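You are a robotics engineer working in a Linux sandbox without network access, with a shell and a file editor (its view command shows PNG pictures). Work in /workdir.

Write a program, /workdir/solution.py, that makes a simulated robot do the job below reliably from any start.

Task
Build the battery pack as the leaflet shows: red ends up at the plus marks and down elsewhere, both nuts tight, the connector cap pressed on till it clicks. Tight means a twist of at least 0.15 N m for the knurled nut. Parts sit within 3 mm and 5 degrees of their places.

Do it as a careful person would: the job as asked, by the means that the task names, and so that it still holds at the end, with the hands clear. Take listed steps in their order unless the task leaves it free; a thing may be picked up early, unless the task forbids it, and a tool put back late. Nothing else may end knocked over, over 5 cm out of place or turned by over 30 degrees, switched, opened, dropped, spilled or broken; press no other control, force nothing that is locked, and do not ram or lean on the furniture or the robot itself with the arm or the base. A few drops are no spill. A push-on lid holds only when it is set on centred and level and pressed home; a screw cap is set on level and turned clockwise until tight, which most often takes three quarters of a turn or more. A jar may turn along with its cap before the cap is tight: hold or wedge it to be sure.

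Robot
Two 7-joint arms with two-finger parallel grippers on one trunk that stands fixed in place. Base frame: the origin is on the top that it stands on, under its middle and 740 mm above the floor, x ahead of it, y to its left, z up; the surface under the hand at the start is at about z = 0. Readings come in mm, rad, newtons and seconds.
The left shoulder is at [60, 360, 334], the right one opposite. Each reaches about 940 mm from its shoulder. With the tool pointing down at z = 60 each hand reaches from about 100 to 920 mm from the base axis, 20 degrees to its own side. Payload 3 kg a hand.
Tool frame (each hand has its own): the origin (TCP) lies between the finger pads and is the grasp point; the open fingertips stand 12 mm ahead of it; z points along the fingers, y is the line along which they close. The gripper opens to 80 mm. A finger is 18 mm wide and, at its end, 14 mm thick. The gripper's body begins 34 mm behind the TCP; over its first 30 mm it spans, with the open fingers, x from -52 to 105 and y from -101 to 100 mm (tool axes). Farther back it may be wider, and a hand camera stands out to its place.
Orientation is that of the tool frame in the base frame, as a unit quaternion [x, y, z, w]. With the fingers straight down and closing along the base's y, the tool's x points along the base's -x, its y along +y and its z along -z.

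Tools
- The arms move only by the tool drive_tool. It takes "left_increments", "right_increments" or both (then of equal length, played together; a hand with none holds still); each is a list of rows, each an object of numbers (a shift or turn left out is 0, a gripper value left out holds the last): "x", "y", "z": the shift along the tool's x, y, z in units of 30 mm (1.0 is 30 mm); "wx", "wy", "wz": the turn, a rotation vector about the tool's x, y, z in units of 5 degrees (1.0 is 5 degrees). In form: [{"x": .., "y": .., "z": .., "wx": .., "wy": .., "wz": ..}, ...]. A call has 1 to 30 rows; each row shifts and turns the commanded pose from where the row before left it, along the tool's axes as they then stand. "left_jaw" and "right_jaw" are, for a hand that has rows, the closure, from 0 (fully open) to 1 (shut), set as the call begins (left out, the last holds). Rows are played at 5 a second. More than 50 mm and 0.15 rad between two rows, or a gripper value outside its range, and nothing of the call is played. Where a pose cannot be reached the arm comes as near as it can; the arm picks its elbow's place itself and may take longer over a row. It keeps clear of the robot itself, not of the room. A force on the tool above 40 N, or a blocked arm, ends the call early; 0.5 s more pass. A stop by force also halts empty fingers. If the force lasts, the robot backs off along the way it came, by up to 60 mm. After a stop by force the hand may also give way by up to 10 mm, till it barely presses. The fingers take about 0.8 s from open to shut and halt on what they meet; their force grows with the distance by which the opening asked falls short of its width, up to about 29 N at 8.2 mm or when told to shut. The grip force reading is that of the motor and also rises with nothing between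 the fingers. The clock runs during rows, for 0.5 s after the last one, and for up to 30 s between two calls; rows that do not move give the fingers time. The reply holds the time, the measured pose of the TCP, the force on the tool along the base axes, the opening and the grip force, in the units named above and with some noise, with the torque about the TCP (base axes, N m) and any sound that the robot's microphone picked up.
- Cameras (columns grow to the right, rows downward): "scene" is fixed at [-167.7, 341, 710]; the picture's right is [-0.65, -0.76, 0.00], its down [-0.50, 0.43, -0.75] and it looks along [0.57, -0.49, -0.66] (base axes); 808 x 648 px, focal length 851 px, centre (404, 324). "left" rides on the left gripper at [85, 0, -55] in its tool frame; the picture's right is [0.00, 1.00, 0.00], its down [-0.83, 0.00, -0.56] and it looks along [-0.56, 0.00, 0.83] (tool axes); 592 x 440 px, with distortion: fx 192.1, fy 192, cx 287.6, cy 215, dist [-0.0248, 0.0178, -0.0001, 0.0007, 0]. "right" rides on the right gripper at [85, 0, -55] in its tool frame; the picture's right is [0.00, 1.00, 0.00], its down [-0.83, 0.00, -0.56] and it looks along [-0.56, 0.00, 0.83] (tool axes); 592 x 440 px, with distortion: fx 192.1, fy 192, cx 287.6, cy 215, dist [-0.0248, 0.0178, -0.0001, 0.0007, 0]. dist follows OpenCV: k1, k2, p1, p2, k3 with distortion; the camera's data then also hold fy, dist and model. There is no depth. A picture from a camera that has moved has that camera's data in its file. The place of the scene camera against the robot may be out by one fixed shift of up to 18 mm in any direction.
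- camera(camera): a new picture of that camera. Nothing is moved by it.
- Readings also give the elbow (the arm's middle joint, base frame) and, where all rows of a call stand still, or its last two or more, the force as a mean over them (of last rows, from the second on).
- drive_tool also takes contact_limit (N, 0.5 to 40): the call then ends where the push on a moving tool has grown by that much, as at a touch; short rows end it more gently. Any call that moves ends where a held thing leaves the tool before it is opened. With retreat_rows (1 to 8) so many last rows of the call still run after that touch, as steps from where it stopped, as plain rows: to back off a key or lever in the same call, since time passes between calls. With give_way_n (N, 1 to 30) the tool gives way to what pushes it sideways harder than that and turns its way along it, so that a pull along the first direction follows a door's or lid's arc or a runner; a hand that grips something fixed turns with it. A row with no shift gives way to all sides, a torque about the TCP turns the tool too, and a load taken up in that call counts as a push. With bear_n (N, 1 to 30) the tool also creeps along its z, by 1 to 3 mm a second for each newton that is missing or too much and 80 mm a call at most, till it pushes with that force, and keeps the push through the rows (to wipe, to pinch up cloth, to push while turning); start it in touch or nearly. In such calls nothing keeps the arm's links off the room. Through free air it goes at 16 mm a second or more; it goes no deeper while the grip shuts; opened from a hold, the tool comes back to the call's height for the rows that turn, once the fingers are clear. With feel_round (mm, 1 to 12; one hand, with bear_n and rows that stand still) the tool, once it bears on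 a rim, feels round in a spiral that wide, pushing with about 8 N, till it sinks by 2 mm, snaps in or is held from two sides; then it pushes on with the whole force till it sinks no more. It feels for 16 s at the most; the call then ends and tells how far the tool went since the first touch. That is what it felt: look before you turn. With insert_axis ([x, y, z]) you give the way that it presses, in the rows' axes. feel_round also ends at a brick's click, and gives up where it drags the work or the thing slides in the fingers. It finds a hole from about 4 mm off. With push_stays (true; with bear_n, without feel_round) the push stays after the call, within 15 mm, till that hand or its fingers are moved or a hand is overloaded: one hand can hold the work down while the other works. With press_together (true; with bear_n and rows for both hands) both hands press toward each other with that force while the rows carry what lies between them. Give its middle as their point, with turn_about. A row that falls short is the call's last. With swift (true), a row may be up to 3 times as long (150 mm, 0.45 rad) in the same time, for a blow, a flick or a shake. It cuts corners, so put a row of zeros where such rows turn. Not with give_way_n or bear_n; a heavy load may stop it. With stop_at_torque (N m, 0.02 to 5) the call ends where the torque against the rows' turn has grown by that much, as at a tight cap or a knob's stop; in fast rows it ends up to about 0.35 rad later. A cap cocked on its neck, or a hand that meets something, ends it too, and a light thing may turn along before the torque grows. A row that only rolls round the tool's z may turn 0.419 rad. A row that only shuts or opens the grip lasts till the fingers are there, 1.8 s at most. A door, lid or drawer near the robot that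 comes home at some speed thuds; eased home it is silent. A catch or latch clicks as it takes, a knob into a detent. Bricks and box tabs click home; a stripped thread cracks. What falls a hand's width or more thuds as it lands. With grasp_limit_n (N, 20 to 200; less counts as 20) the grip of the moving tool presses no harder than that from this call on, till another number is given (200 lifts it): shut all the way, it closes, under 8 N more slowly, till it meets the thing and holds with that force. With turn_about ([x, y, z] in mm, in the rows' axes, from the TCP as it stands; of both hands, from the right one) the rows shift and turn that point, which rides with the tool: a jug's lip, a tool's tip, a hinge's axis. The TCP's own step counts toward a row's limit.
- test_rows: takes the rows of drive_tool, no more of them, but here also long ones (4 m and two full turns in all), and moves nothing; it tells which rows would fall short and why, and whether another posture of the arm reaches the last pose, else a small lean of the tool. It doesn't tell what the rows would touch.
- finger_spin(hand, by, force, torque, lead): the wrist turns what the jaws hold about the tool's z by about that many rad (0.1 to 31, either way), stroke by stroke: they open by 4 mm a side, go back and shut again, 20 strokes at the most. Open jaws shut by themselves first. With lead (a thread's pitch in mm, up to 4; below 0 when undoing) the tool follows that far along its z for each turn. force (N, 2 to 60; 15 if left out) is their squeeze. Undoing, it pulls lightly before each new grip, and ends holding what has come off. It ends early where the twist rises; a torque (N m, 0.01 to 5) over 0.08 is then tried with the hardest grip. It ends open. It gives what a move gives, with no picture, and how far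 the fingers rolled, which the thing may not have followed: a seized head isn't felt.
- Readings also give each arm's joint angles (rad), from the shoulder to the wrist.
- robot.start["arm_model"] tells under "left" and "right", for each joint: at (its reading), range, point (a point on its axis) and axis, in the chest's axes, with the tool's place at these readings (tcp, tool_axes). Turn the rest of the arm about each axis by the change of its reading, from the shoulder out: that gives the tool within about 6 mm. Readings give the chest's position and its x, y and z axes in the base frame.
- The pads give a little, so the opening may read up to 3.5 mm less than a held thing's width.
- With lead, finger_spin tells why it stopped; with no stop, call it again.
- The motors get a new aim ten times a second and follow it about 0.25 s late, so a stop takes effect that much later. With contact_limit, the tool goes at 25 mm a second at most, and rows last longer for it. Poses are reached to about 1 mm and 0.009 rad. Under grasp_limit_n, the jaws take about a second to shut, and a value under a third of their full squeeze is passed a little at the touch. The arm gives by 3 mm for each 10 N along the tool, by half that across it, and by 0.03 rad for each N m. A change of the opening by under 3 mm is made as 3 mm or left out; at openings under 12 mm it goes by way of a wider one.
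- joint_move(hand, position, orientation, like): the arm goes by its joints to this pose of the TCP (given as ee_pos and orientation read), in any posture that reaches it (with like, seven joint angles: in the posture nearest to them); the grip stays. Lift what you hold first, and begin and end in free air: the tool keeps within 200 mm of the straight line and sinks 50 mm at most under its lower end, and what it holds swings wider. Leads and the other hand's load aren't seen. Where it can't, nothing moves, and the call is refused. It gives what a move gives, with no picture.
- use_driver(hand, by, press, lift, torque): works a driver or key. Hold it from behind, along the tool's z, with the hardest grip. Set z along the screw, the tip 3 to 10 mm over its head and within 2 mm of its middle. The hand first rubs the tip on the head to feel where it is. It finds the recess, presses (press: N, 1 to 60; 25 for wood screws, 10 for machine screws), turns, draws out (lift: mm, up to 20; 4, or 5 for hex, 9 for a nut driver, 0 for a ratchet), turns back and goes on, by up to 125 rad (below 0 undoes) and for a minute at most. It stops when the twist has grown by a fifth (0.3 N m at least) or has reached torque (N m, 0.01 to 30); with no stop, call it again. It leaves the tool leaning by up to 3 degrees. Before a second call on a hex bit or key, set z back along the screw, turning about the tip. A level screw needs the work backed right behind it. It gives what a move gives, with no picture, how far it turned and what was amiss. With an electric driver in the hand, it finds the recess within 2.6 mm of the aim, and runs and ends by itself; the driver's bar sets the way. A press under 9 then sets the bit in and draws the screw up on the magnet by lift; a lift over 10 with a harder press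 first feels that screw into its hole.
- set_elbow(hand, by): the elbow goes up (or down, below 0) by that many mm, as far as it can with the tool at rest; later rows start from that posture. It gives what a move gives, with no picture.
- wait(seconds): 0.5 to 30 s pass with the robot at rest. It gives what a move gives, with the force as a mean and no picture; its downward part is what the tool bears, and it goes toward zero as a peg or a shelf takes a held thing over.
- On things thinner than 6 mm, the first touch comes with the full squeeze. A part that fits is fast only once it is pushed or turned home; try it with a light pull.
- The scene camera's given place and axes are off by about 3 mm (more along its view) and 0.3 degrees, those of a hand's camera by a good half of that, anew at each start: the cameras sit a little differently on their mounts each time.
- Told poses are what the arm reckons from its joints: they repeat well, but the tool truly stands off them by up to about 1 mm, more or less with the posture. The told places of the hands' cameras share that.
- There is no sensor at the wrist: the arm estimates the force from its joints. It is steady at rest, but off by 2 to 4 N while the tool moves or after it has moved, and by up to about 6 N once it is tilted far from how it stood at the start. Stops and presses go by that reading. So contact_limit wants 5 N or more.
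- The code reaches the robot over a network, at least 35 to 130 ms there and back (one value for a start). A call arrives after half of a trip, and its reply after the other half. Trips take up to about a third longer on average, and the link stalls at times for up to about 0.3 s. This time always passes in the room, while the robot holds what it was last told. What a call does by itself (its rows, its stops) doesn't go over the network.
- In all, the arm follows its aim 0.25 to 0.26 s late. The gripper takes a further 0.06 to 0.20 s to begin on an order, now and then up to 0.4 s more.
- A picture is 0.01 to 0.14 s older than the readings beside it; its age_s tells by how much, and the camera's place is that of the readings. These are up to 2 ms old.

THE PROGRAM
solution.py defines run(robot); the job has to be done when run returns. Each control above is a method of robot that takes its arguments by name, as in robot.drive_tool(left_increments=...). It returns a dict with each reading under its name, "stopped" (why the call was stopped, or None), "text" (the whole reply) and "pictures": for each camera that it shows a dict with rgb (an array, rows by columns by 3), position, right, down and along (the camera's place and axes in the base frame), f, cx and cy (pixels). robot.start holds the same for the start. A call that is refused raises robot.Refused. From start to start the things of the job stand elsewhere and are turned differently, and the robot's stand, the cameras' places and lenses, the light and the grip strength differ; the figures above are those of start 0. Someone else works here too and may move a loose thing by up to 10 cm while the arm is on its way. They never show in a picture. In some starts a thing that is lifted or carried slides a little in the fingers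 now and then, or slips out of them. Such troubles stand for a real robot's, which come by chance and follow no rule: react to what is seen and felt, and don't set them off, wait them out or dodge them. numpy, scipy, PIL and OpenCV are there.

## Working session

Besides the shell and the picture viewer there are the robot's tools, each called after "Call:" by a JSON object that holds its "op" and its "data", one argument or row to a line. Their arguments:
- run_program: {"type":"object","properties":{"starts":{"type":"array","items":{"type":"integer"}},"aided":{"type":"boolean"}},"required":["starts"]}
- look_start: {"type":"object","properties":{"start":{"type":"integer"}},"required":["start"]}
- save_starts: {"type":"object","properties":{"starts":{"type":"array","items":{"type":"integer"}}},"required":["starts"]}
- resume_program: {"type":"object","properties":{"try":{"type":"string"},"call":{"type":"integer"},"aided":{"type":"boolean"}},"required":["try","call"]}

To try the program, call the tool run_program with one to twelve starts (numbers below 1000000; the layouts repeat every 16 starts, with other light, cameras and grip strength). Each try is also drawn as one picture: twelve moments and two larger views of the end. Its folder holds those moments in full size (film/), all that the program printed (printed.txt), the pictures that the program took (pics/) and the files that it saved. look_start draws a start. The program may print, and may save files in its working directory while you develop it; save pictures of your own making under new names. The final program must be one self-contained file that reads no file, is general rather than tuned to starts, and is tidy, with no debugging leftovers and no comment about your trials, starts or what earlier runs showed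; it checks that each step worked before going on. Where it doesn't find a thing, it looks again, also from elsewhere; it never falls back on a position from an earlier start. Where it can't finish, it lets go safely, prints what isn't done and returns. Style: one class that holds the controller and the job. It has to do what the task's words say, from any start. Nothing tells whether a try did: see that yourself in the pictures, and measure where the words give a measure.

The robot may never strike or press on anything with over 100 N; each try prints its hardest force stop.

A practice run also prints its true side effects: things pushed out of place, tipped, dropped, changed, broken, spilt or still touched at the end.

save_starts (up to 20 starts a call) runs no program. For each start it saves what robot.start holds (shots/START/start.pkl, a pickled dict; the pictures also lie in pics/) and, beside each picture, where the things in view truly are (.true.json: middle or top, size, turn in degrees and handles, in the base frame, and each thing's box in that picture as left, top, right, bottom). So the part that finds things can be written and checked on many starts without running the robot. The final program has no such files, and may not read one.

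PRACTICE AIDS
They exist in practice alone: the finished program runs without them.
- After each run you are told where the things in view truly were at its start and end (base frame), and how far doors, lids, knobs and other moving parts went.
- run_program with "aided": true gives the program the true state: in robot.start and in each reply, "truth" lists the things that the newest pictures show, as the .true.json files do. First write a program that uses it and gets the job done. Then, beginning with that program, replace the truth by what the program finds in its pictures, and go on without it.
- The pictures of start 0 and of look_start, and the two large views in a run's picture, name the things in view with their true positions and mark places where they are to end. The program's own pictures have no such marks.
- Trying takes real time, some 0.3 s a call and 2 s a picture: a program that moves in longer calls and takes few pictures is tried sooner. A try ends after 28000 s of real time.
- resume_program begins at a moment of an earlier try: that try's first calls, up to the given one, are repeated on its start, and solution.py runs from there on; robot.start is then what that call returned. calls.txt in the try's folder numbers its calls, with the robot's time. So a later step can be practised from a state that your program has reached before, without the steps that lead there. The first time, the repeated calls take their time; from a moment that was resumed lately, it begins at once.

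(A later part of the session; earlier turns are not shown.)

```bash
cd /workdir; cat src/a_geometry.py src/b_vision.py
```

```text
"""Builds the battery pack of the leaflet from loose parts, by the two hand cameras and by touch.

Lengths are in mm and forces in N. A pose is a 4 x 4 matrix in the robot's base frame.
"""
from itertools import chain, islice, product
from types import SimpleNamespace

import cv2
import numpy as np
from scipy import ndimage
from scipy.spatial.transform import Rotation

MAT, WOOD, GREY, GREEN, RED, ORANGE, YELLOW, HIDDEN = range(8)
UP = np.array([0., 0., 1.])
DOWN = np.diag([-1., 1., -1.])
MAT_TOP = 14.
BASE_TOP = 40.5


# ---------------------------------------------------------------- poses

def turn(axes, degrees):
    """Rotation about the named axes, each as the ones before have left it."""
    return Rotation.from_euler(axes.upper(), degrees, degrees=True).as_matrix()


def pose(position=(0, 0, 0), axes=np.eye(3)):
    matrix = np.eye(4)
    matrix[:3, :3], matrix[:3, 3] = axes, position
    return matrix


def shifted(matrix, by):
    return pose(by) @ matrix


def nudged(matrix, twist):
    """The pose shifted by twist[:3] and turned about its own origin by the rotation vector twist[3:]."""
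    return pose(matrix[:3, 3] + twist[:3], Rotation.from_rotvec(twist[3:]).as_matrix() @ matrix[:3, :3])


def carry(matrix, points):
    return np.asarray(points, float) @ matrix[:3, :3].T + matrix[:3, 3]


def unit(vectors):
    return vectors / np.maximum(np.linalg.norm(vectors, axis=-1, keepdims=True), 1e-9)


def lattice(*ranges):
    return np.array(list(product(*ranges)), float)


def apart(first, second):
    """How far two poses differ, with a degree counted as 0.6 mm."""
    turned = Rotation.from_matrix(first[:3, :3].T @ second[:3, :3]).magnitude()
    return max(np.linalg.norm((first - second)[:3, 3]), 34 * turned)


def swing(start, end):
    """The smallest rotation that takes one direction into another."""
    return Rotation.align_vectors([end], [start])[0].as_matrix()


# ---------------------------------------------------------------- shapes

def circle(centre, radius):
    """Points and tangents along a level circle."""
    angle = np.linspace(0, 2 * np.pi, int(np.clip(2.5 * radius, 10, 24)), endpoint=False)
    outward = np.c_[np.cos(angle), np.sin(angle), 0 * angle]
    return np.c_[centre + radius * outward, np.cross(UP, outward)]


def line(start, end):
    """Points and tangents along a straight edge, short of its corners."""
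    along = np.subtract(end, start)
    count = int(np.clip(np.linalg.norm(along) / 3, 2, 14))
    share = np.linspace(.18, .82, count)[:, None]
    return np.c_[start + share * along, np.tile(unit(along), (count, 1))]


def oblong(centre, half_x, half_y):
    corners = centre + np.array([[-1, -1, 0], [1, -1, 0], [1, 1, 0], [-1, 1, 0]]) * [half_x, half_y, 0]
    return np.vstack([line(corners[i - 1], corners[i]) for i in range(4)])


def prism(middle, low, high, normals, reach, rim, colour):
    """An upright convex solid: its bounding planes, its corners and points on its skin."""
    middle = np.array([*middle, 0.])
    planes = np.vstack([np.c_[normals, reach + normals @ middle], [0, 0, 1, high], [0, 0, -1, -low]])
    corners = np.vstack([middle + rim + z * UP for z in (low, high)])
    skin = [middle + .6 * rim + z * UP for z in (low, high)]
    skin += [middle + normals * reach[:, None] + (low + share * (high - low)) * UP for share in (.3, .7)]
    return SimpleNamespace(middle=middle, low=low, high=high, planes=planes, corners=corners,
                           skin=np.vstack(skin), colour=colour, radius=None)


def block(middle, half_x, half_y, low, high, colour):
    normals = np.array([[1., 0, 0], [-1, 0, 0], [0, 1, 0], [0, -1, 0]])
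    solid = prism(middle, low, high, normals, np.array([half_x, half_x, half_y, half_y]),
                  lattice((-half_x, half_x), (-half_y, half_y), (0,)), colour)
    solid.edges = np.vstack([oblong(solid.middle + z * UP, half_x, half_y) for z in (low, high)]
                            + [line(solid.corners[i], solid.corners[i + 4]) for i in range(4)])
    return solid


def drum(middle, radius, low, high, colour):
    angle = np.radians(np.arange(0, 360, 22.5))
    normals = np.c_[np.cos(angle), np.sin(angle), 0 * angle]
    solid = prism(middle, low, high, normals, np.full(len(angle), radius), radius * normals, colour)
    solid.radius = radius
    solid.edges = np.vstack([circle(solid.middle + z * UP, radius) for z in (low, high)])
    return solid


def shape(solids, marks=()):
    """A part's model: convex solids, and marks such as the rims of holes."""
    corners = np.vstack([s.corners for s in solids])
    return SimpleNamespace(solids=solids, edges=np.vstack([s.edges for s in solids] + list(marks)), corners=corners,
                           radius=np.linalg.norm(corners, axis=1).max())


WELLS = lattice((-34.5, -11.5, 11.5, 34.5), (-11.5, 11.5))
RODS = lattice((-60, 60), (0,))
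POCKETS = lattice((-23, 23), (0,))
PLUG = np.array([88., 0.])

SHAPES = {
    'cell': shape([drum((0, 0), 9, -32.5, 22.5, GREEN), drum((0, 0), 9, 22.5, 32.5, RED)]),
    'sleeve': shape([drum((0, 0), 6.25, -14.3, 14.3, RED)]),
    'nut': shape([drum((0, 0), 9.8, -3, 7, GREY), drum((0, 0), 6.3, -7, -3, GREY)],
                 [circle(z * UP, 2.4) for z in (-7, 7)]),
    'cap': shape([block((0, 0), 6.75, 10.5, -7.5, 7.5, YELLOW)]),
    'bridge': shape([block((0, 0), 20.8, 20.8, -7.5, -3.4, ORANGE), block((0, 0), 6.7, 6.7, -3.4, 7.2, ORANGE)]),
    'collar': shape([block((0, 0), 70, 26, -10, -2, GREY), block((0, 0), 46.5, 23.2, -2, 9.2, GREY)]
                    + [drum(rod, 8, -2, 10, GREY) for rod in RODS],
                    [circle((*rod, 10), 2.8) for rod in RODS] + [oblong((*p, 9.2), 22, 21.8) for p in POCKETS]),
    'cover': shape([block((0, 0), 70, 26, -3, 3, GREY)],
                   [circle((*rod, 3), 2.8) for rod in RODS] + [oblong((*p, 3), 8.5, 8.5) for p in POCKETS]),
    'base': shape([block((0, 0), 70, 26, -26, 0, GREY), block(PLUG, 4, 8, -10, -2.5, YELLOW),
                   block((85, 0), 15, 14, -26, -16, GREY)] + [drum(rod, 2.5, 0, 63.5, GREY) for rod in RODS],
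                  [circle((*well, 0), 9.45) for well in WELLS]),
    'mat': shape([block((0, 0), 278, 128, -MAT_TOP, 0, MAT)]),
    'holders': shape([drum(ring, 13, 0, 10, GREY) for ring in lattice((-248, -202, -156, -110), (22, 84))]
                     + [drum(peg, 2.5, 0, 8, GREY) for peg in ((-235, -62), (-185, -62), (-120, -85), (-65, -85))]
                     + [block((rail, 4), 3, 21, 0, 8, GREY) for rail in (159, 249)]),
    'leaflet': shape([block((0, 154), 210, 149, -2, 0, GREY)]),
}
ROUND = ('cell', 'sleeve', 'nut')
PLATES = ('collar', 'cover')


def crossing(planes, start, direction):
    """Where the rays start + t * direction enter and leave a convex solid."""
    rate = direction @ planes[:, :3].T
    rate = np.where(np.abs(rate) < 1e-9, 1e-9, rate)
    t = (planes[:, 3] - start @ planes[:, :3].T) / rate
    return np.where(rate < 0, t, -np.inf).max(-1), np.where(rate > 0, t, np.inf).min(-1)


def in_sight(eye, points, things):
    """Which of the points none of the things hides from the eye."""
    free = np.ones(len(points), bool)
    for thing in things:
        back = np.linalg.inv(thing.pose)
        start = carry(back, eye)
        rays = carry(back, points) - start
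        if not (np.linalg.norm(np.cross(unit(rays), start), axis=1) < SHAPES[thing.kind].radius).any():
            continue
        for solid in SHAPES[thing.kind].solids:
            enter, leave = crossing(solid.planes - [0, 0, 0, .3], start, rays)
            free &= (enter > leave) | (enter > 1) | (leave < 0)
    return free


def thing_at(kind, matrix):
    return SimpleNamespace(kind=kind, pose=matrix, resting=True, views=[], checked=False, unclear=False, moves=0)


# ---------------------------------------------------------------- the hand

def finger_points(width, side):
    rows = []
    for z in (12, 6, 0, -6, -14, -22, -30):
        half, inner, outer = (np.interp(z, (-22, -6), ends) for ends in ((10.5, 9), (6, 0), (26, 14)))
        rows.append(lattice(np.linspace(-half, half, 4), side * (width / 2 + np.linspace(inner, outer, 3)), (z,)))
    return np.vstack(rows)


HAND_POINTS = np.vstack(
    [lattice(np.linspace(-20, 20, 7), np.linspace(-100, 100, 31), (-34,)),
     lattice((-22, 22), np.linspace(-100, 100, 25), (-45, -56, -67, -78, -90)),
     lattice((-52, -45, -37, -30), np.linspace(-16, 16, 5), (-38,)),
     lattice((-52, -37), np.linspace(-16, 16, 5), (-48, -58, -68, -78))]
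    + [lattice((x,), (-12, -4, 4, 12), (z,)) for x, z in
       ((97, -45), (103, -54), (108, -63), (97, -72), (86, -80), (85, -53), (73, -62), (58, -71), (43, -80))]
    + [circle(z * UP, radius)[:, :3] for z, radius in ((-70, 35), (-107, 44), (-130, 48), (-155, 55), (-190, 55))])


# ---------------------------------------------------------------- pictures

# Typical colours, as the logarithms of red and of blue over green.
HUES = np.array([(MAT, -.17, .07), (WOOD, .21, -.31), (WOOD, .28, -.42), (GREY, .04, -.05), (GREY, .07, -.12),
                 (GREEN, -.27, -.32), (RED, .48, -.06), (RED, 1., -.2), (RED, 1.3, -.5), (ORANGE, .5, -.42),
                 (ORANGE, .75, -.75), (YELLOW, .18, -.66), (YELLOW, .28, -1.), (GREEN, -.4, -.6)])
# The classes that a colour is seen in, with what its blurred rim turns into.
SHADES = {GREY: (GREY,), GREEN: (GREEN, YELLOW), RED: (RED, ORANGE), ORANGE: (ORANGE, RED), YELLOW: (YELLOW,)}


def colours_of(image):
    """The colour class of each pixel, with the white balance taken from the mat and the table."""
    smooth = np.log(cv2.GaussianBlur(image, (0, 0), .8) + 4)
    chroma = smooth[..., [0, 2]] - smooth[..., 1:2]

    def nearest(values):
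        return (values @ HUES[:, 1:].T - (HUES[:, 1:] ** 2).sum(1) / 2).argmax(-1)

    sample = chroma[:260:6, ::6].reshape(-1, 2)
    cast = np.zeros(2)
    for _ in range(4):
        index = nearest(sample - cast)
        floor = index < 3
        if floor.sum() > 200:
            cast = np.median(sample[floor] - HUES[np.minimum(index[floor], 1), 1:], axis=0)
    colours = HUES[nearest(chroma - cast), 0].astype(np.uint8)
    near_mat, near_wood = (ndimage.maximum_filter(colours == floor, 5) for floor in (MAT, WOOD))
    colours[(colours == GREY) & near_mat & near_wood] = MAT  # the two blur into grey at the mat's edge
    return colours


def project(view, points):
    local = (points - view.pose[:3, 3]) @ view.pose[:3, :3]
    depth = np.maximum(local[..., 2], 1e-3)
    x, y = np.clip(local[..., 0] / depth, -4, 4), np.clip(local[..., 1] / depth, -4, 4)
    k1, k2, p1, p2, k3 = view.dist
    r = x * x + y * y
    gain = 1 + r * (k1 + r * (k2 + r * k3))
    bent = np.stack([x * gain + 2 * p1 * x * y + p2 * (r + 2 * x * x),
                     y * gain + p1 * (r + 2 * y * y) + 2 * p2 * x * y], -1)
    return bent * view.focal + view.centre


def look_up(image, pixels, outside):
    column, row = np.rint(pixels).astype(int).T
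    inside = (column >= 2) & (column < image.shape[1] - 2) & (row >= 2) & (row < image.shape[0] - 2)
    return np.where(inside, image[row * inside, column * inside], outside)


def paint(view, image, points, value, margin):
    """Fills the outline that the points have in the view."""
    outline = cv2.convexHull(np.rint(project(view, points)).astype(np.int32))
    cv2.fillConvexPoly(image, outline, value)
    cv2.polylines(image, [outline], True, value, margin)


def make_view(picture, hand, mount, tool, width, time):
    """A picture with its camera's corrected pose, and its colours with the hand itself blanked out."""
    image = picture['rgb'].astype(np.float32)
    axes = np.c_[picture['right'], picture['down'], picture['along']]
    told = pose(picture['position'], Rotation.from_matrix(axes).as_matrix())
    view = SimpleNamespace(hand=hand, time=time, pose=told @ mount, image=cv2.GaussianBlur(image, (0, 0), .5),
                           colours=colours_of(image), gaps={}, dist=picture['dist'],
                           focal=np.array([picture['f'], picture['fy']]),
                           centre=np.array([picture['cx'], picture['cy']]) - .5)
    for side in (-1, 1):
        finger = finger_points(width, side)
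        for piece in (finger[finger[:, 2] >= -6], finger[finger[:, 2] <= -6]):
            paint(view, view.colours, carry(tool, piece), HIDDEN, 5)
    view.colours[int(project(view, carry(tool, (20, 0, -34)))[1]) - 6:] = HIDDEN
    return view


# ---------------------------------------------------------------- fitting models to edges

def visible_edges(view, thing, others):
    """Points and tangents of the thing's edges and outlines that the view can see."""
    eye = view.pose[:3, 3]
    model = SHAPES[thing.kind]
    edges = [model.edges]
    for solid in model.solids:
        if solid.radius:
            to_eye = (carry(np.linalg.inv(thing.pose), eye) - solid.middle) * [1, 1, 0]
            cosine = min(1, solid.radius / max(np.linalg.norm(to_eye), 1e-6))
            for side in (-1, 1):
                foot = solid.middle + solid.radius * turn('z', side * np.degrees(np.arccos(cosine))) @ unit(to_eye)
                edges.append(line(foot + solid.low * UP, foot + solid.high * UP))
    edges = np.vstack(edges)
    points, tangents = carry(thing.pose, edges[:, :3]), edges[:, 3:] @ thing.pose[:3, :3].T
    seen = look_up(view.colours, project(view, points), HIDDEN) != HIDDEN
    seen[seen] = in_sight(eye, points[seen], [thing, *others])
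    return points[seen], tangents[seen]


def match_edges(view, points, tangents, reach):
    """Looks across each edge for the picture's own.

    Gives how many pixels away it lies, how plain it is, and how that distance answers a shift of the point.
    """
    pixels = project(view, points)
    slopes = (project(view, points[:, None] + .1 * np.eye(3)) - pixels[:, None]) / .1
    along = unit(np.einsum('ni,nij->nj', tangents, slopes))
    across = along[:, ::-1] * [1, -1]
    steps = np.arange(-reach - 1, reach + 1.01, .25)
    profile = 0
    for aside in (-1, 0, 1):
        grid = ((pixels + aside * along)[:, None] + steps[:, None] * across[:, None]).astype(np.float32)
        profile = profile + cv2.remap(view.image, grid, None, cv2.INTER_CUBIC) / 3
    change = np.linalg.norm(profile[:, 4:] - profile[:, :-4], axis=2)
    change /= np.linalg.norm(profile, axis=2).mean(1, keepdims=True) + 60
    before, here, after, steps = change[:, :-2], change[:, 1:-1], change[:, 2:], steps[3:-3]
    peaks = here * ((here > before) & (here >= after))
    best = np.arange(len(points)), np.argmax(peaks * np.exp(-.5 * (steps / reach) ** 2), 1)
    bend = np.minimum(before[best] - 2 * here[best] + after[best], -1e-9)
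    offset = steps[best[1]] + np.clip((before[best] - after[best]) / bend / 8, -.25, .25)
    return offset, np.clip(peaks[best] / .1, 0, 1), np.einsum('nij,nj->ni', slopes, across)


def edge_equations(view, thing, others, reach):
    """Points on the thing's edges with their weighted pull toward the picture's edges."""
    points, tangents = visible_edges(view, thing, others)
    if not len(points):
        return points, points, np.zeros(0)
    offset, plain, slope = match_edges(view, points, tangents, reach)
    weight = plain * np.clip(1 - (offset / reach) ** 2, 0, 1) / np.sqrt(1 + (2.5 * offset / reach) ** 2) / .5
    return points, slope * weight[:, None], offset * weight


def outline_equations(view, thing, reach):
    """Points of the thing with their weighted pull back into the patch that has its colours."""
    model = SHAPES[thing.kind]
    if thing.kind not in view.gaps:
        foreign = ~np.isin(view.colours, [HIDDEN] + [shade for s in model.solids for shade in SHADES[s.colour]])
        gap = cv2.distanceTransform(foreign.astype(np.uint8), cv2.DIST_L2, 3)
        view.gaps[thing.kind] = np.minimum(8 * gap, 255).astype(np.uint8)
    points = carry(thing.pose, model.edges[:, :3])
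    pixels = project(view, points[:, None] + .5 * np.eye(4, 3, -1))
    gap = ndimage.map_coordinates(view.gaps[thing.kind], pixels.T[::-1], float, order=1).T / 8
    weight = (gap[:, 0] > .3) / (1 + (gap[:, 0] / reach) ** 2)
    return points, (gap[:, 1:] - gap[:, :1]) / .5 * weight[:, None], -gap[:, 0] * weight


def twist_rows(points, slopes, frame):
    """How the equations answer a shift along and a turn about the axes of a frame."""
    return np.c_[slopes @ frame[:3, :3], np.cross(points - frame[:3, 3], slopes) @ frame[:3, :3]]


def spread(shift, degrees):
    return np.r_[shift, np.radians(degrees)]


RESTING = spread((5, 5, .01), (.02, .02, 15))
TUMBLED = spread((5, 5, 5), (15, 15, 15))
COARSE = (10, 10, 8, 6, 5, 4, 3, 3)


def fit(thing, views, freedom, others=(), axes=np.eye(3), coarse=(), fine=(3, 2, 2, 1.5, 1.5)):
    """The thing moved to where it matches the views, within its freedom along and about the axes.

    The coarse steps go by its colour's outline and the fine ones by its edges; each has a reach in pixels.
    """
    thing, start = thing_at(thing.kind, thing.pose), thing.pose[:3, :3]
    moved = np.zeros(6)
    for index, reach in enumerate((*coarse, *fine)):
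        normal, pull = np.diag(freedom ** -2.), -moved / freedom ** 2
        for view in views:
            points, slopes, offsets = (outline_equations(view, thing, reach) if index < len(coarse)
                                       else edge_equations(view, thing, others, reach))
            rows = twist_rows(points, slopes, pose(thing.pose[:3, 3], axes))
            normal, pull = normal + rows.T @ rows, pull + rows.T @ offsets
        step = np.linalg.solve(normal, pull)
        moved += step
        thing.pose = nudged(thing.pose, np.r_[axes @ step[:3], axes @ step[3:]])
    if thing.kind in ROUND:  # a spin about its own axis doesn't show
        thing.pose[:3, :3] = swing(start[:, 2], thing.pose[:3, 2]) @ start
    thing.edges, thing.colour = agreement(thing, views, others)
    return thing


def swept(thing, views, others, reach):
    """The thing shifted over the floor to where the pictures change most across its edges."""
    shifts = lattice(*[np.linspace(-reach, reach, 19)] * 2, (0,))
    total = np.zeros(len(shifts))
    for view in views:
        points, tangents = visible_edges(view, thing, others)
        if len(points):
            across = unit(project(view, points + .1 * tangents) - project(view, points))[:, ::-1] * [1.3, -1.3]
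            pixels = project(view, points + shifts[:, None])
            first, second = (cv2.remap(view.image, (pixels + side * across).astype(np.float32), None, cv2.INTER_LINEAR)
                             for side in (-1, 1))
            change = np.linalg.norm(first - second, axis=2) / (np.linalg.norm(first + second, axis=2) / 2 + 60)
            total += np.minimum(change, .2).sum(1)
    return thing_at(thing.kind, shifted(thing.pose, shifts[total.argmax()]))


def agreement(thing, views, others):
    """The shares of the thing's visible edges that are found in the views, and of its skin that has its colour."""
    edges, skin = [np.zeros(3 * len(views) + 1)], [np.zeros(len(views) + 1)]
    for view in views:
        points, tangents = visible_edges(view, thing, others)
        if len(points):
            offset, plain, _ = match_edges(view, points, tangents, 1.5)
            edges.append(plain * np.exp(-(offset / .9) ** 2))
        for solid in SHAPES[thing.kind].solids:
            points = carry(thing.pose, solid.skin)
            found = look_up(view.colours, project(view, points), HIDDEN)
            seen = (found != HIDDEN) & ((found != GREY) | (solid.colour in (GREY, ORANGE)))
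            if thing.kind == 'nut':  # its sides mirror the floor
                seen &= points[:, 2] > thing.pose[2, 3] + 4
            seen &= in_sight(view.pose[:3, 3], points, [thing, *others])
            skin.append(np.isin(found[seen], SHADES[solid.colour]))
    return np.hstack(edges).mean(), np.hstack(skin).mean()


def calibrate(base, views):
    """Refines the base's pose and the camera's mount together, and the views with them. Gives the mount's change."""
    freedom = np.r_[spread((9, 9, .5), (.1, .1, 5)), spread((1.5, 1.5, 2.5), (.25, .25, .25))]
    moved, mount = np.zeros(12), pose()
    for reach in (7, 7, 6, 6, 5, 5, 4, 4, 3, 3, 2, 2, 1.5, 1.5):
        normal, pull = np.diag(freedom ** -2.), -moved / freedom ** 2
        for view in views:
            points, slopes, offsets = edge_equations(view, base, (), reach)
            rows = np.c_[twist_rows(points, slopes, pose(base.pose[:3, 3])), -twist_rows(points, slopes, view.pose)]
            normal, pull = normal + rows.T @ rows / 9, pull + rows.T @ offsets / 9
        step = np.linalg.solve(normal, pull)
        moved += step
        base.pose, change = nudged(base.pose, step[:6]), nudged(pose(), step[6:])
        mount = mount @ change
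        for view in views:
            view.pose = view.pose @ change
    return mount
```

```bash
cd /workdir; cat src/c_finding.py
```

```text
# ---------------------------------------------------------------- finding things

AREA = np.array([(40., -640.), (720., 560.)])
VOXEL = 3.
POSTS = ((60, 360, 96), (60, -360, 96), (0, 0, 60))  # the robot's own columns and mast: x, y and radius
KINDS = {'cell': (GREEN, 8), 'bridge': (ORANGE, 2), 'sleeve': (RED, 2), 'cap': (YELLOW, 1),
         'collar': (GREY, 1), 'cover': (GREY, 1), 'nut': (GREY, 2)}  # main colour and number
STANCES = {'cell': ((0, 0, 1), (0, 0, -1), (1, 0, 0)), 'sleeve': ((0, 0, 1), (1, 0, 0)),
           'nut': ((0, 0, 1), (0, 0, -1), (1, 0, 0)), 'cap': ((0, 0, 1), (0, 1, 0)),
           'bridge': ((0, 0, 1),), 'collar': ((0, 0, 1),), 'cover': ((0, 0, 1),)}  # own axes that can point up


def ground(step):
    """Points of the table's plane over the working area, as rows (x) by columns (y)."""
    x, y = np.meshgrid(*(np.arange(*ends, step) for ends in AREA.T), indexing='ij')
    return np.stack([x, y, 0 * x], -1)


def colour_at(view, points):
    return look_up(view.colours, project(view, points), HIDDEN)


def share_of(views, height, colours):
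    """For each spot of a level plane, the share of the views that see it in one of the colours."""
    spots = ground(2)
    seen = np.array([colour_at(view, spots.reshape(-1, 3) + height * UP) for view in views])
    share = np.isin(seen, colours).sum(0) / np.maximum((seen != HIDDEN).sum(0), 1)
    return share.reshape(spots.shape[:2]).astype(np.float32)


def best_oblong(share, half, rim, yaws):
    """Where an oblong is best filled, with its rim (-x, +x, -y, +y) left empty: the score and a level pose."""
    size = int(np.hypot(*half) + max(rim)) // 2
    offsets = 2 * lattice(*[range(-size, size + 1)] * 2, (0,))
    best = (-np.inf, None)
    for yaw in yaws:
        x, y, _ = (offsets @ turn('z', yaw)).T
        inner = (np.abs(x) <= half[0]) & (np.abs(y) <= half[1])
        outer = ((x > -half[0] - rim[0]) & (x < half[0] + rim[1])
                 & (y > -half[1] - rim[2]) & (y < half[1] + rim[3]) & ~inner)
        kernel = (inner / inner.sum() - outer / outer.sum()).reshape(2 * size + 1, -1).astype(np.float32)
        _, fill, _, (column, row) = cv2.minMaxLoc(cv2.filter2D(share, -1, kernel, borderType=cv2.BORDER_CONSTANT))
        if fill > best[0]:
            best = (fill, pose((*(AREA[0] + (2 * row, 2 * column)), 0), turn('z', yaw)))
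    return best


def find_base(views):
    """The pack's base, which stands in the middle of the mat with its connector toward one end."""
    share = share_of(views, MAT_TOP, [MAT])
    yaws = range(0, 180, 6)
    for around in (np.arange(-4, 4.1, .5), ()):
        fill, middle = best_oblong(share, (275, 125), (12,) * 4, yaws)
        yaws = np.degrees(np.arctan2(middle[1, 0], middle[0, 0])) + np.array(around)
    if fill < .4:
        return None
    ends = [thing_at('base', shifted(middle, BASE_TOP * UP) @ pose(axes=turn('z', yaw))) for yaw in (0, 180)]
    plug = SHAPES['base'].solids[1].skin
    return max(ends, key=lambda base: sum((colour_at(view, carry(base.pose, plug)) == YELLOW).sum() for view in views))


def find_leaflet(views, base):
    """The leaflet, by its lower edge beyond the mat."""
    share = share_of(views, 4, [GREY, GREEN, RED, ORANGE, YELLOW])
    share[ground(2)[..., 0] < base.pose[0, 3] + 120] = 0
    fill, strip = best_oblong(share, (210, 8), (14, 14, 12, 0), np.arange(-102, -77, 1.5))
    if fill < .4:
        return None
    return fit(thing_at('leaflet', strip @ pose((0, -11, 0), turn('x', 60))), views, RESTING, fine=(4, 3, 2, 2))


def mat_under(base):
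    return thing_at('mat', shifted(base.pose, (MAT_TOP - base.pose[2, 3]) * UP))


def inside(thing, points, margin):
    local = carry(np.linalg.inv(thing.pose), points)
    return np.any([(local @ s.planes[:, :3].T - s.planes[:, 3]).max(-1) < margin
                   for s in SHAPES[thing.kind].solids], axis=0)


def floor_at(mat, points, margin=0):
    """The height of the mat or the table under the points."""
    local = np.abs(carry(np.linalg.inv(mat.pose), points)[..., :2])
    return MAT_TOP * (local < SHAPES['mat'].corners.max(0)[:2] + margin).all(-1)


def clearance(part, mat):
    """How far the part's lowest corner is over the floor."""
    corners = carry(part.pose, SHAPES[part.kind].corners)
    return (corners[:, 2] - floor_at(mat, corners, -3)).min()


def outline_of(view, things):
    """The pixels that the things cover."""
    covered = np.zeros_like(view.colours)
    for thing in things:
        for solid in SHAPES[thing.kind].solids:
            corners = carry(thing.pose, solid.corners)
            paint(view, covered, (corners[:, None] + corners).reshape(-1, 3) / 2, 1, 5)
    return covered > 0


def carve(views, mat, leaflet, known):
    """Voxels that few views see through to the floor or the leaflet, with the number of views for each colour.

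    What the views show of the known things speaks neither for nor against a voxel.
    """
    spots = ground(VOXEL).reshape(-1, 3)
    spots[:, 2] = floor_at(mat, spots)
    points = (spots + (np.arange(3, 90, VOXEL)[:, None, None] * UP)).reshape(-1, 3).astype(np.float32)
    votes = np.zeros((len(points), 8), np.uint8)
    for view in views:
        colours = view.colours.copy()
        colours[outline_of(view, [leaflet]) & (colours == GREY)] = WOOD
        colours[outline_of(view, known) & (colours > WOOD)] = HIDDEN
        votes[np.arange(len(points)), look_up(colours, project(view, points), HIDDEN)] += 1
        keep = votes[:, MAT] + votes[:, WOOD] <= 2
        points, votes = points[keep], votes[keep]
    keep = votes[:, GREY:HIDDEN].sum(1) >= np.maximum(2, 3 * (votes[:, MAT] + votes[:, WOOD]))
    local = carry(np.linalg.inv(leaflet.pose), points)
    keep &= (np.abs(local[:, 0]) > 218) | (local[:, 2] > 4)
    for x, y, _ in POSTS:
        keep &= np.hypot(points[:, 0] - x, points[:, 1] - y) > 125
    return points[keep].astype(float), votes[keep]


def lumps(points, density):
    """A label for each voxel by the connected lump that it is in; 0 where it has too few neighbours."""
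    index = np.rint((points - points.min(0)) / VOXEL).astype(int)
    grid = np.zeros(index.max(0) + 1, np.float32)
    grid[tuple(index.T)] = 1
    return ndimage.label(ndimage.uniform_filter(grid, 3, mode='constant') > density)[0][tuple(index.T)]


def clusters(points, kind):
    """Clouds of voxels of about a part's size, the most fitting first."""
    if not len(points):
        return []
    volume = sum(np.prod(np.ptp(s.corners, axis=0)) for s in SHAPES[kind].solids) / VOXEL ** 3
    labels = lumps(points, .45)
    clouds = []
    for label in np.flatnonzero(np.bincount(labels) > .15 * volume):
        cloud = points[labels == label]
        while label and .15 * volume < len(cloud) < 8 * volume:
            core = cloud[np.argmin(np.linalg.norm(cloud - cloud.mean(0), axis=1))]
            near = np.linalg.norm(cloud - core, axis=1) < 1.3 * SHAPES[kind].radius
            clouds.append(cloud[near])
            cloud = cloud[~near]
    return sorted((c for c in clouds if len(c) > .15 * volume), key=lambda c: abs(np.log(len(c) / volume)))


def standing(kind, up, yaw, spot):
    """The pose of a part that rests on the spot with one of its own axes up."""
    axes = turn('z', yaw) @ swing(up, UP)
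    return pose(spot - UP * (SHAPES[kind].corners @ axes[2]).min(), axes)


def score(thing):
    return thing.edges * (.3 + .7 * thing.colour)


def best_views(views, point, count):
    """The views that show the point from nearest and most steeply."""
    def remoteness(view):
        ray = view.pose[:3, 3] - point
        return np.linalg.norm(ray) / max(unit(ray)[2], .01) ** 2
    return sorted((view for view in views if colour_at(view, point) != HIDDEN), key=remoteness)[:count]


def refit(thing, views, freedom, others, reach=2):
    """The best of several fits that start around the thing's pose."""
    starts = [np.zeros(3), *(reach * sign * axis for axis in thing.pose[:3, :3].T for sign in (-1, 1))]
    fits = [fit(thing_at(thing.kind, shifted(thing.pose, start * (freedom[:3] > 1))), views, freedom, others,
                fine=(5, 4, 3, 2, 2, 1.5)) for start in starts]
    return max(fits, key=score)


def identify(kind, middle, views, mat, others):
    """The pose of a part near a point that fits the views best: a resting one unless a tumbled one is much better."""
    def roughly(start, freedom):
        if kind == 'nut':  # it mirrors its surroundings, so its colour is no guide
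            return fit(swept(thing_at(kind, start), views[:4], others, 9), views[:4], freedom, others, fine=(4, 3, 2))
        return fit(thing_at(kind, start), views[:4], freedom, others, coarse=COARSE, fine=(3, 2))

    yaws = {'cell': range(0, 360, 45), 'nut': range(0, 360, 24), 'bridge': (0, 30, 60)}.get(kind, range(0, 180, 45))
    poses = [standing(kind, up, yaw, middle * [1, 1, 0] + level * UP)
             for level in {float(floor_at(mat, middle, margin)) for margin in (-6, 6)} for up in STANCES[kind]
             for yaw in (yaws if kind not in ROUND or not up[2] else (0,))]
    found = []
    for freedom, merit in ((RESTING, 1), (TUMBLED, .85)):
        rough = sorted((roughly(start, freedom) for start in poses), key=score)
        for guess in rough[-2:]:
            part = fit(guess, views, freedom, others)
            if guess is rough[-1] and kind != 'nut':
                part = refit(part, views, freedom, others, SHAPES[kind].radius / 6)
            part.resting = freedom is RESTING
            height, corners = clearance(part, mat), carry(part.pose, SHAPES[kind].corners)
            borne = any(inside(other, corners, 3).any() for other in others if other.kind != 'leaflet')
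            strayed = max(0, np.linalg.norm(part.pose[:3, 3] - middle) - SHAPES[kind].radius)
            part.edges *= np.exp(-(max(0, -1.5 - height, 0 if borne else height - 22) + strayed) / 4)
            part.pose = shifted(part.pose, max(0, -height) * UP)
            found.append((merit * score(part), part))
        poses = ([pose(middle, guess.pose[:3, :3]) for guess in rough[-3:]]
                 + [pose(middle, rough[-1].pose[:3, :3] @ turn(axis, lean)) for axis in 'xy' for lean in (-25, 25)])
    return max(found, key=lambda pair: pair[0])[1]


def find_plates(kinds, views, mat, others, margin):
    """The collar and the cover, among the grey oblongs of their size."""
    height = MAT_TOP + 11
    share = share_of(views, height, [GREY])
    share[floor_at(mat, ground(2), margin) == 0] = 0
    for thing in others:
        if thing.kind == 'leaflet':
            local = carry(np.linalg.inv(thing.pose), ground(2) + height * UP)
            share[(np.abs(local[..., 0]) < 230) & (local[..., 2] < 15)] = 0
        else:
            share[inside(thing, ground(2) + height * UP, 3)] = 0
    found = []
    for _ in range(len(kinds) + 2):
        fill, spot = best_oblong(share, (70, 26), (8,) * 4, range(0, 180, 4))
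        if fill < .25:
            break
        share[inside(thing_at('cover', spot), ground(2), 3)] = 0
        seen = best_views(views, spot[:3, 3] + height * UP, 5)
        for kind, raised, yaw in product(kinds, (0, 8), (-2, 0, 2)):
            start = spot @ standing(kind, UP, yaw, (floor_at(mat, spot[:3, 3]) + raised) * UP)
            for freedom, merit in ((spread((5, 5, .05), (.02, .02, 5)), 1), (spread((5, 5, 5), (5, 5, 5)), .8)):
                part = fit(thing_at(kind, start), seen, freedom, others, fine=(4, 3, 2, 2, 1.5))
                part.resting = merit == 1
                found.append((merit * score(part), part))
    parts = []
    for merit, part in sorted(found, key=lambda pair: -pair[0]):
        if merit > .3 and all(p.kind != part.kind and not inside(p, part.pose[:3, 3], 10) for p in parts):
            parts.append(part)
    return parts


def find_parts(views, mat, leaflet, known, wanted, margin):
    """Parts other than the known things on the mat or within a margin of it, no more of a kind than are wanted."""
    points, votes = carve(views, mat, leaflet, known)
    colour = GREY + (votes[:, GREY:HIDDEN] * [1, 1.5, 1.5, 1.5, 1.5]).argmax(1)
    colour[floor_at(mat, points, margin) == 0] = HIDDEN
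    parts = []
    for kind, (own_colour, _) in KINDS.items():
        others = [leaflet, *known, *parts]
        if kind == PLATES[0] and any(wanted[k] for k in PLATES):
            parts += find_plates([k for k in PLATES if wanted[k]], views, mat, others, margin)
        if kind in PLATES or not wanted[kind]:
            continue
        free = points[colour == own_colour]
        for thing in others[1:]:
            free = free[~inside(thing, free, 6)]
        found = [identify(kind, cloud.mean(0), best_views(views, cloud.mean(0), 7), mat, others)
                 for cloud in clusters(free, kind)[:wanted[kind] + 4]]
        found = sorted((p for p in found if score(p) > .25), key=score, reverse=True)
        parts += [p for i, p in enumerate(found)
                  if not any(inside(q, p.pose[:3, 3], 3) for q in found[:i] + others)][:wanted[kind]]
    return parts


def find_clutter(views, mat, leaflet, known):
    """Points of whatever else stands on the mat and the table."""
    points, votes = carve(views, mat, leaflet, [leaflet, *known])
    points = points[(votes[:, GREY:HIDDEN].sum(1) >= 4) | (floor_at(mat, points, 110) == 0)]
    for thing in known:
        points = points[~inside(thing, points, 4)]
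    points = points[points[:, 2] - floor_at(mat, points, 6) > 7]
    if not len(points):
        return points
    labels = lumps(points, 0)
    return points[np.isin(labels, labels[points[:, 2] - floor_at(mat, points) < 13])]


def near_place(expected, views, others):
    """The best fit of a part that sits in its place, or higher up and askew."""
    def from_start(start):
        guess = swept(thing_at(expected.kind, start), views, others, 11)
        return fit(guess, views, TUMBLED, others, fine=(5, 4, 3, 2, 2, 1.5))

    travel = HOLDS[expected.kind].travel
    leans = [(0, 0), (15, 0), (-15, 0), (0, 10), (0, -10)]
    fits = [from_start(pose(expected.pose[:3, 3] + rise * UP, expected.pose[:3, :3] @ turn('xy', lean)))
            for rise in np.arange(0, min(travel, 34) + 8, 7) for lean in (leans if rise else leans[:1])]
    return max(fits, key=lambda part: score(part) * (part.pose[2, 3] > expected.pose[2, 3] - 2))


def vanished(view, part, others):
    """Whether the view shows bare floor, from nearby, where a part should be."""
    points = carry(part.pose, np.vstack([solid.skin for solid in SHAPES[part.kind].solids]))
    found = colour_at(view, points)[in_sight(view.pose[:3, 3], points, [part, *others])]
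    return np.linalg.norm((view.pose - part.pose)[:3, 3]) < 330 and (found <= WOOD).sum() > .85 * len(found) + 2


def in_fingers(part, view, tool, others):
    """A held part as the view shows it. One view tells little about distance, so that stays unless it has slid."""
    axes, ray = tool[:3, :3], unit((part.pose - view.pose)[:3, 3])
    sight = np.c_[np.cross(axes[:, 1], ray), axes[:, 1], ray]
    lean = (3 if part.kind in PLATES else .02,) * 3
    firm = fit(part, [view], spread((3, 1, .02), lean), others, sight)
    starts = [thing_at(part.kind, shifted(part.pose, axes @ by)) for by in lattice((-3, 0, 3), (0,), (-3, 0, 3, 6))]
    slid = max((fit(start, [view], spread((3, 1, 3), lean), others, axes) for start in starts), key=score)
    plain = abs((slid.pose - part.pose)[:3, 3] @ sight[:, 0]) > 1.2 and score(slid) > 1.25 * score(firm) + .02
    return slid if plain else firm


def cap_turned_to_opening(cap, views, others):
    """The cap with its own -z on the long face that shows the opening, or on the one that it stands on.

    A closed face is evenly lit, an open one is not. None if that can't be told from the views.
    """
    spots = lattice(np.linspace(-5.5, 5.5, 7), np.linspace(-8.5, 8.5, 9), (-7.2,))
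    trend = np.c_[spots[:, :2], np.ones(len(spots))]
    faces = []
    for quarter in range(4):
        turned = cap.pose @ pose(axes=turn('y', 90 * quarter))
        points, uneven = carry(turned, spots), []
        for view in views:
            ray = view.pose[:3, 3] - turned[:3, 3]
            if (-turned[:3, 2] @ ray > .002 * ray @ ray + 20 and (colour_at(view, points) != HIDDEN).all()
                    and in_sight(view.pose[:3, 3], points, others).all()):
                light = np.log(ndimage.map_coordinates(view.image[..., 1], project(view, points).T[::-1], order=1) + 9)
                uneven.append((light - trend @ np.linalg.lstsq(trend, light)[0]).std())
        faces.append((np.mean(uneven) if uneven else None, turned))
    shown = sorted((face for face in faces if face[0] is not None), key=lambda face: face[0])
    unseen = [turned for uneven, turned in faces if uneven is None]
    if shown and shown[-1][0] > .11:
        return shown[-1][1]
    return unseen[0] if len(unseen) == 1 else None


def plus_columns(base, views):
    """Which of the four columns of wells have a red plus mark on the base's side; None if that isn't plain."""
    redness = []
    for x in np.unique(WELLS[:, 0]):
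        shares = [0]
        for side, view in product((-1, 1), views):
            points = carry(base.pose, lattice(x + np.arange(-4, 5), (26 * side,), np.arange(-13, -5)))
            ray = view.pose[:3, 3] - points.mean(0)
            if side * base.pose[:3, 1] @ unit(ray) > .35 and np.linalg.norm(ray) < 300:
                shares.append(np.isin(colour_at(view, points), SHADES[RED]).mean())
        redness.append(np.mean(shares))
    low, high = np.sort(redness)[1:3]
    return np.array(redness) >= high if high > 2 * low + .02 else None
```

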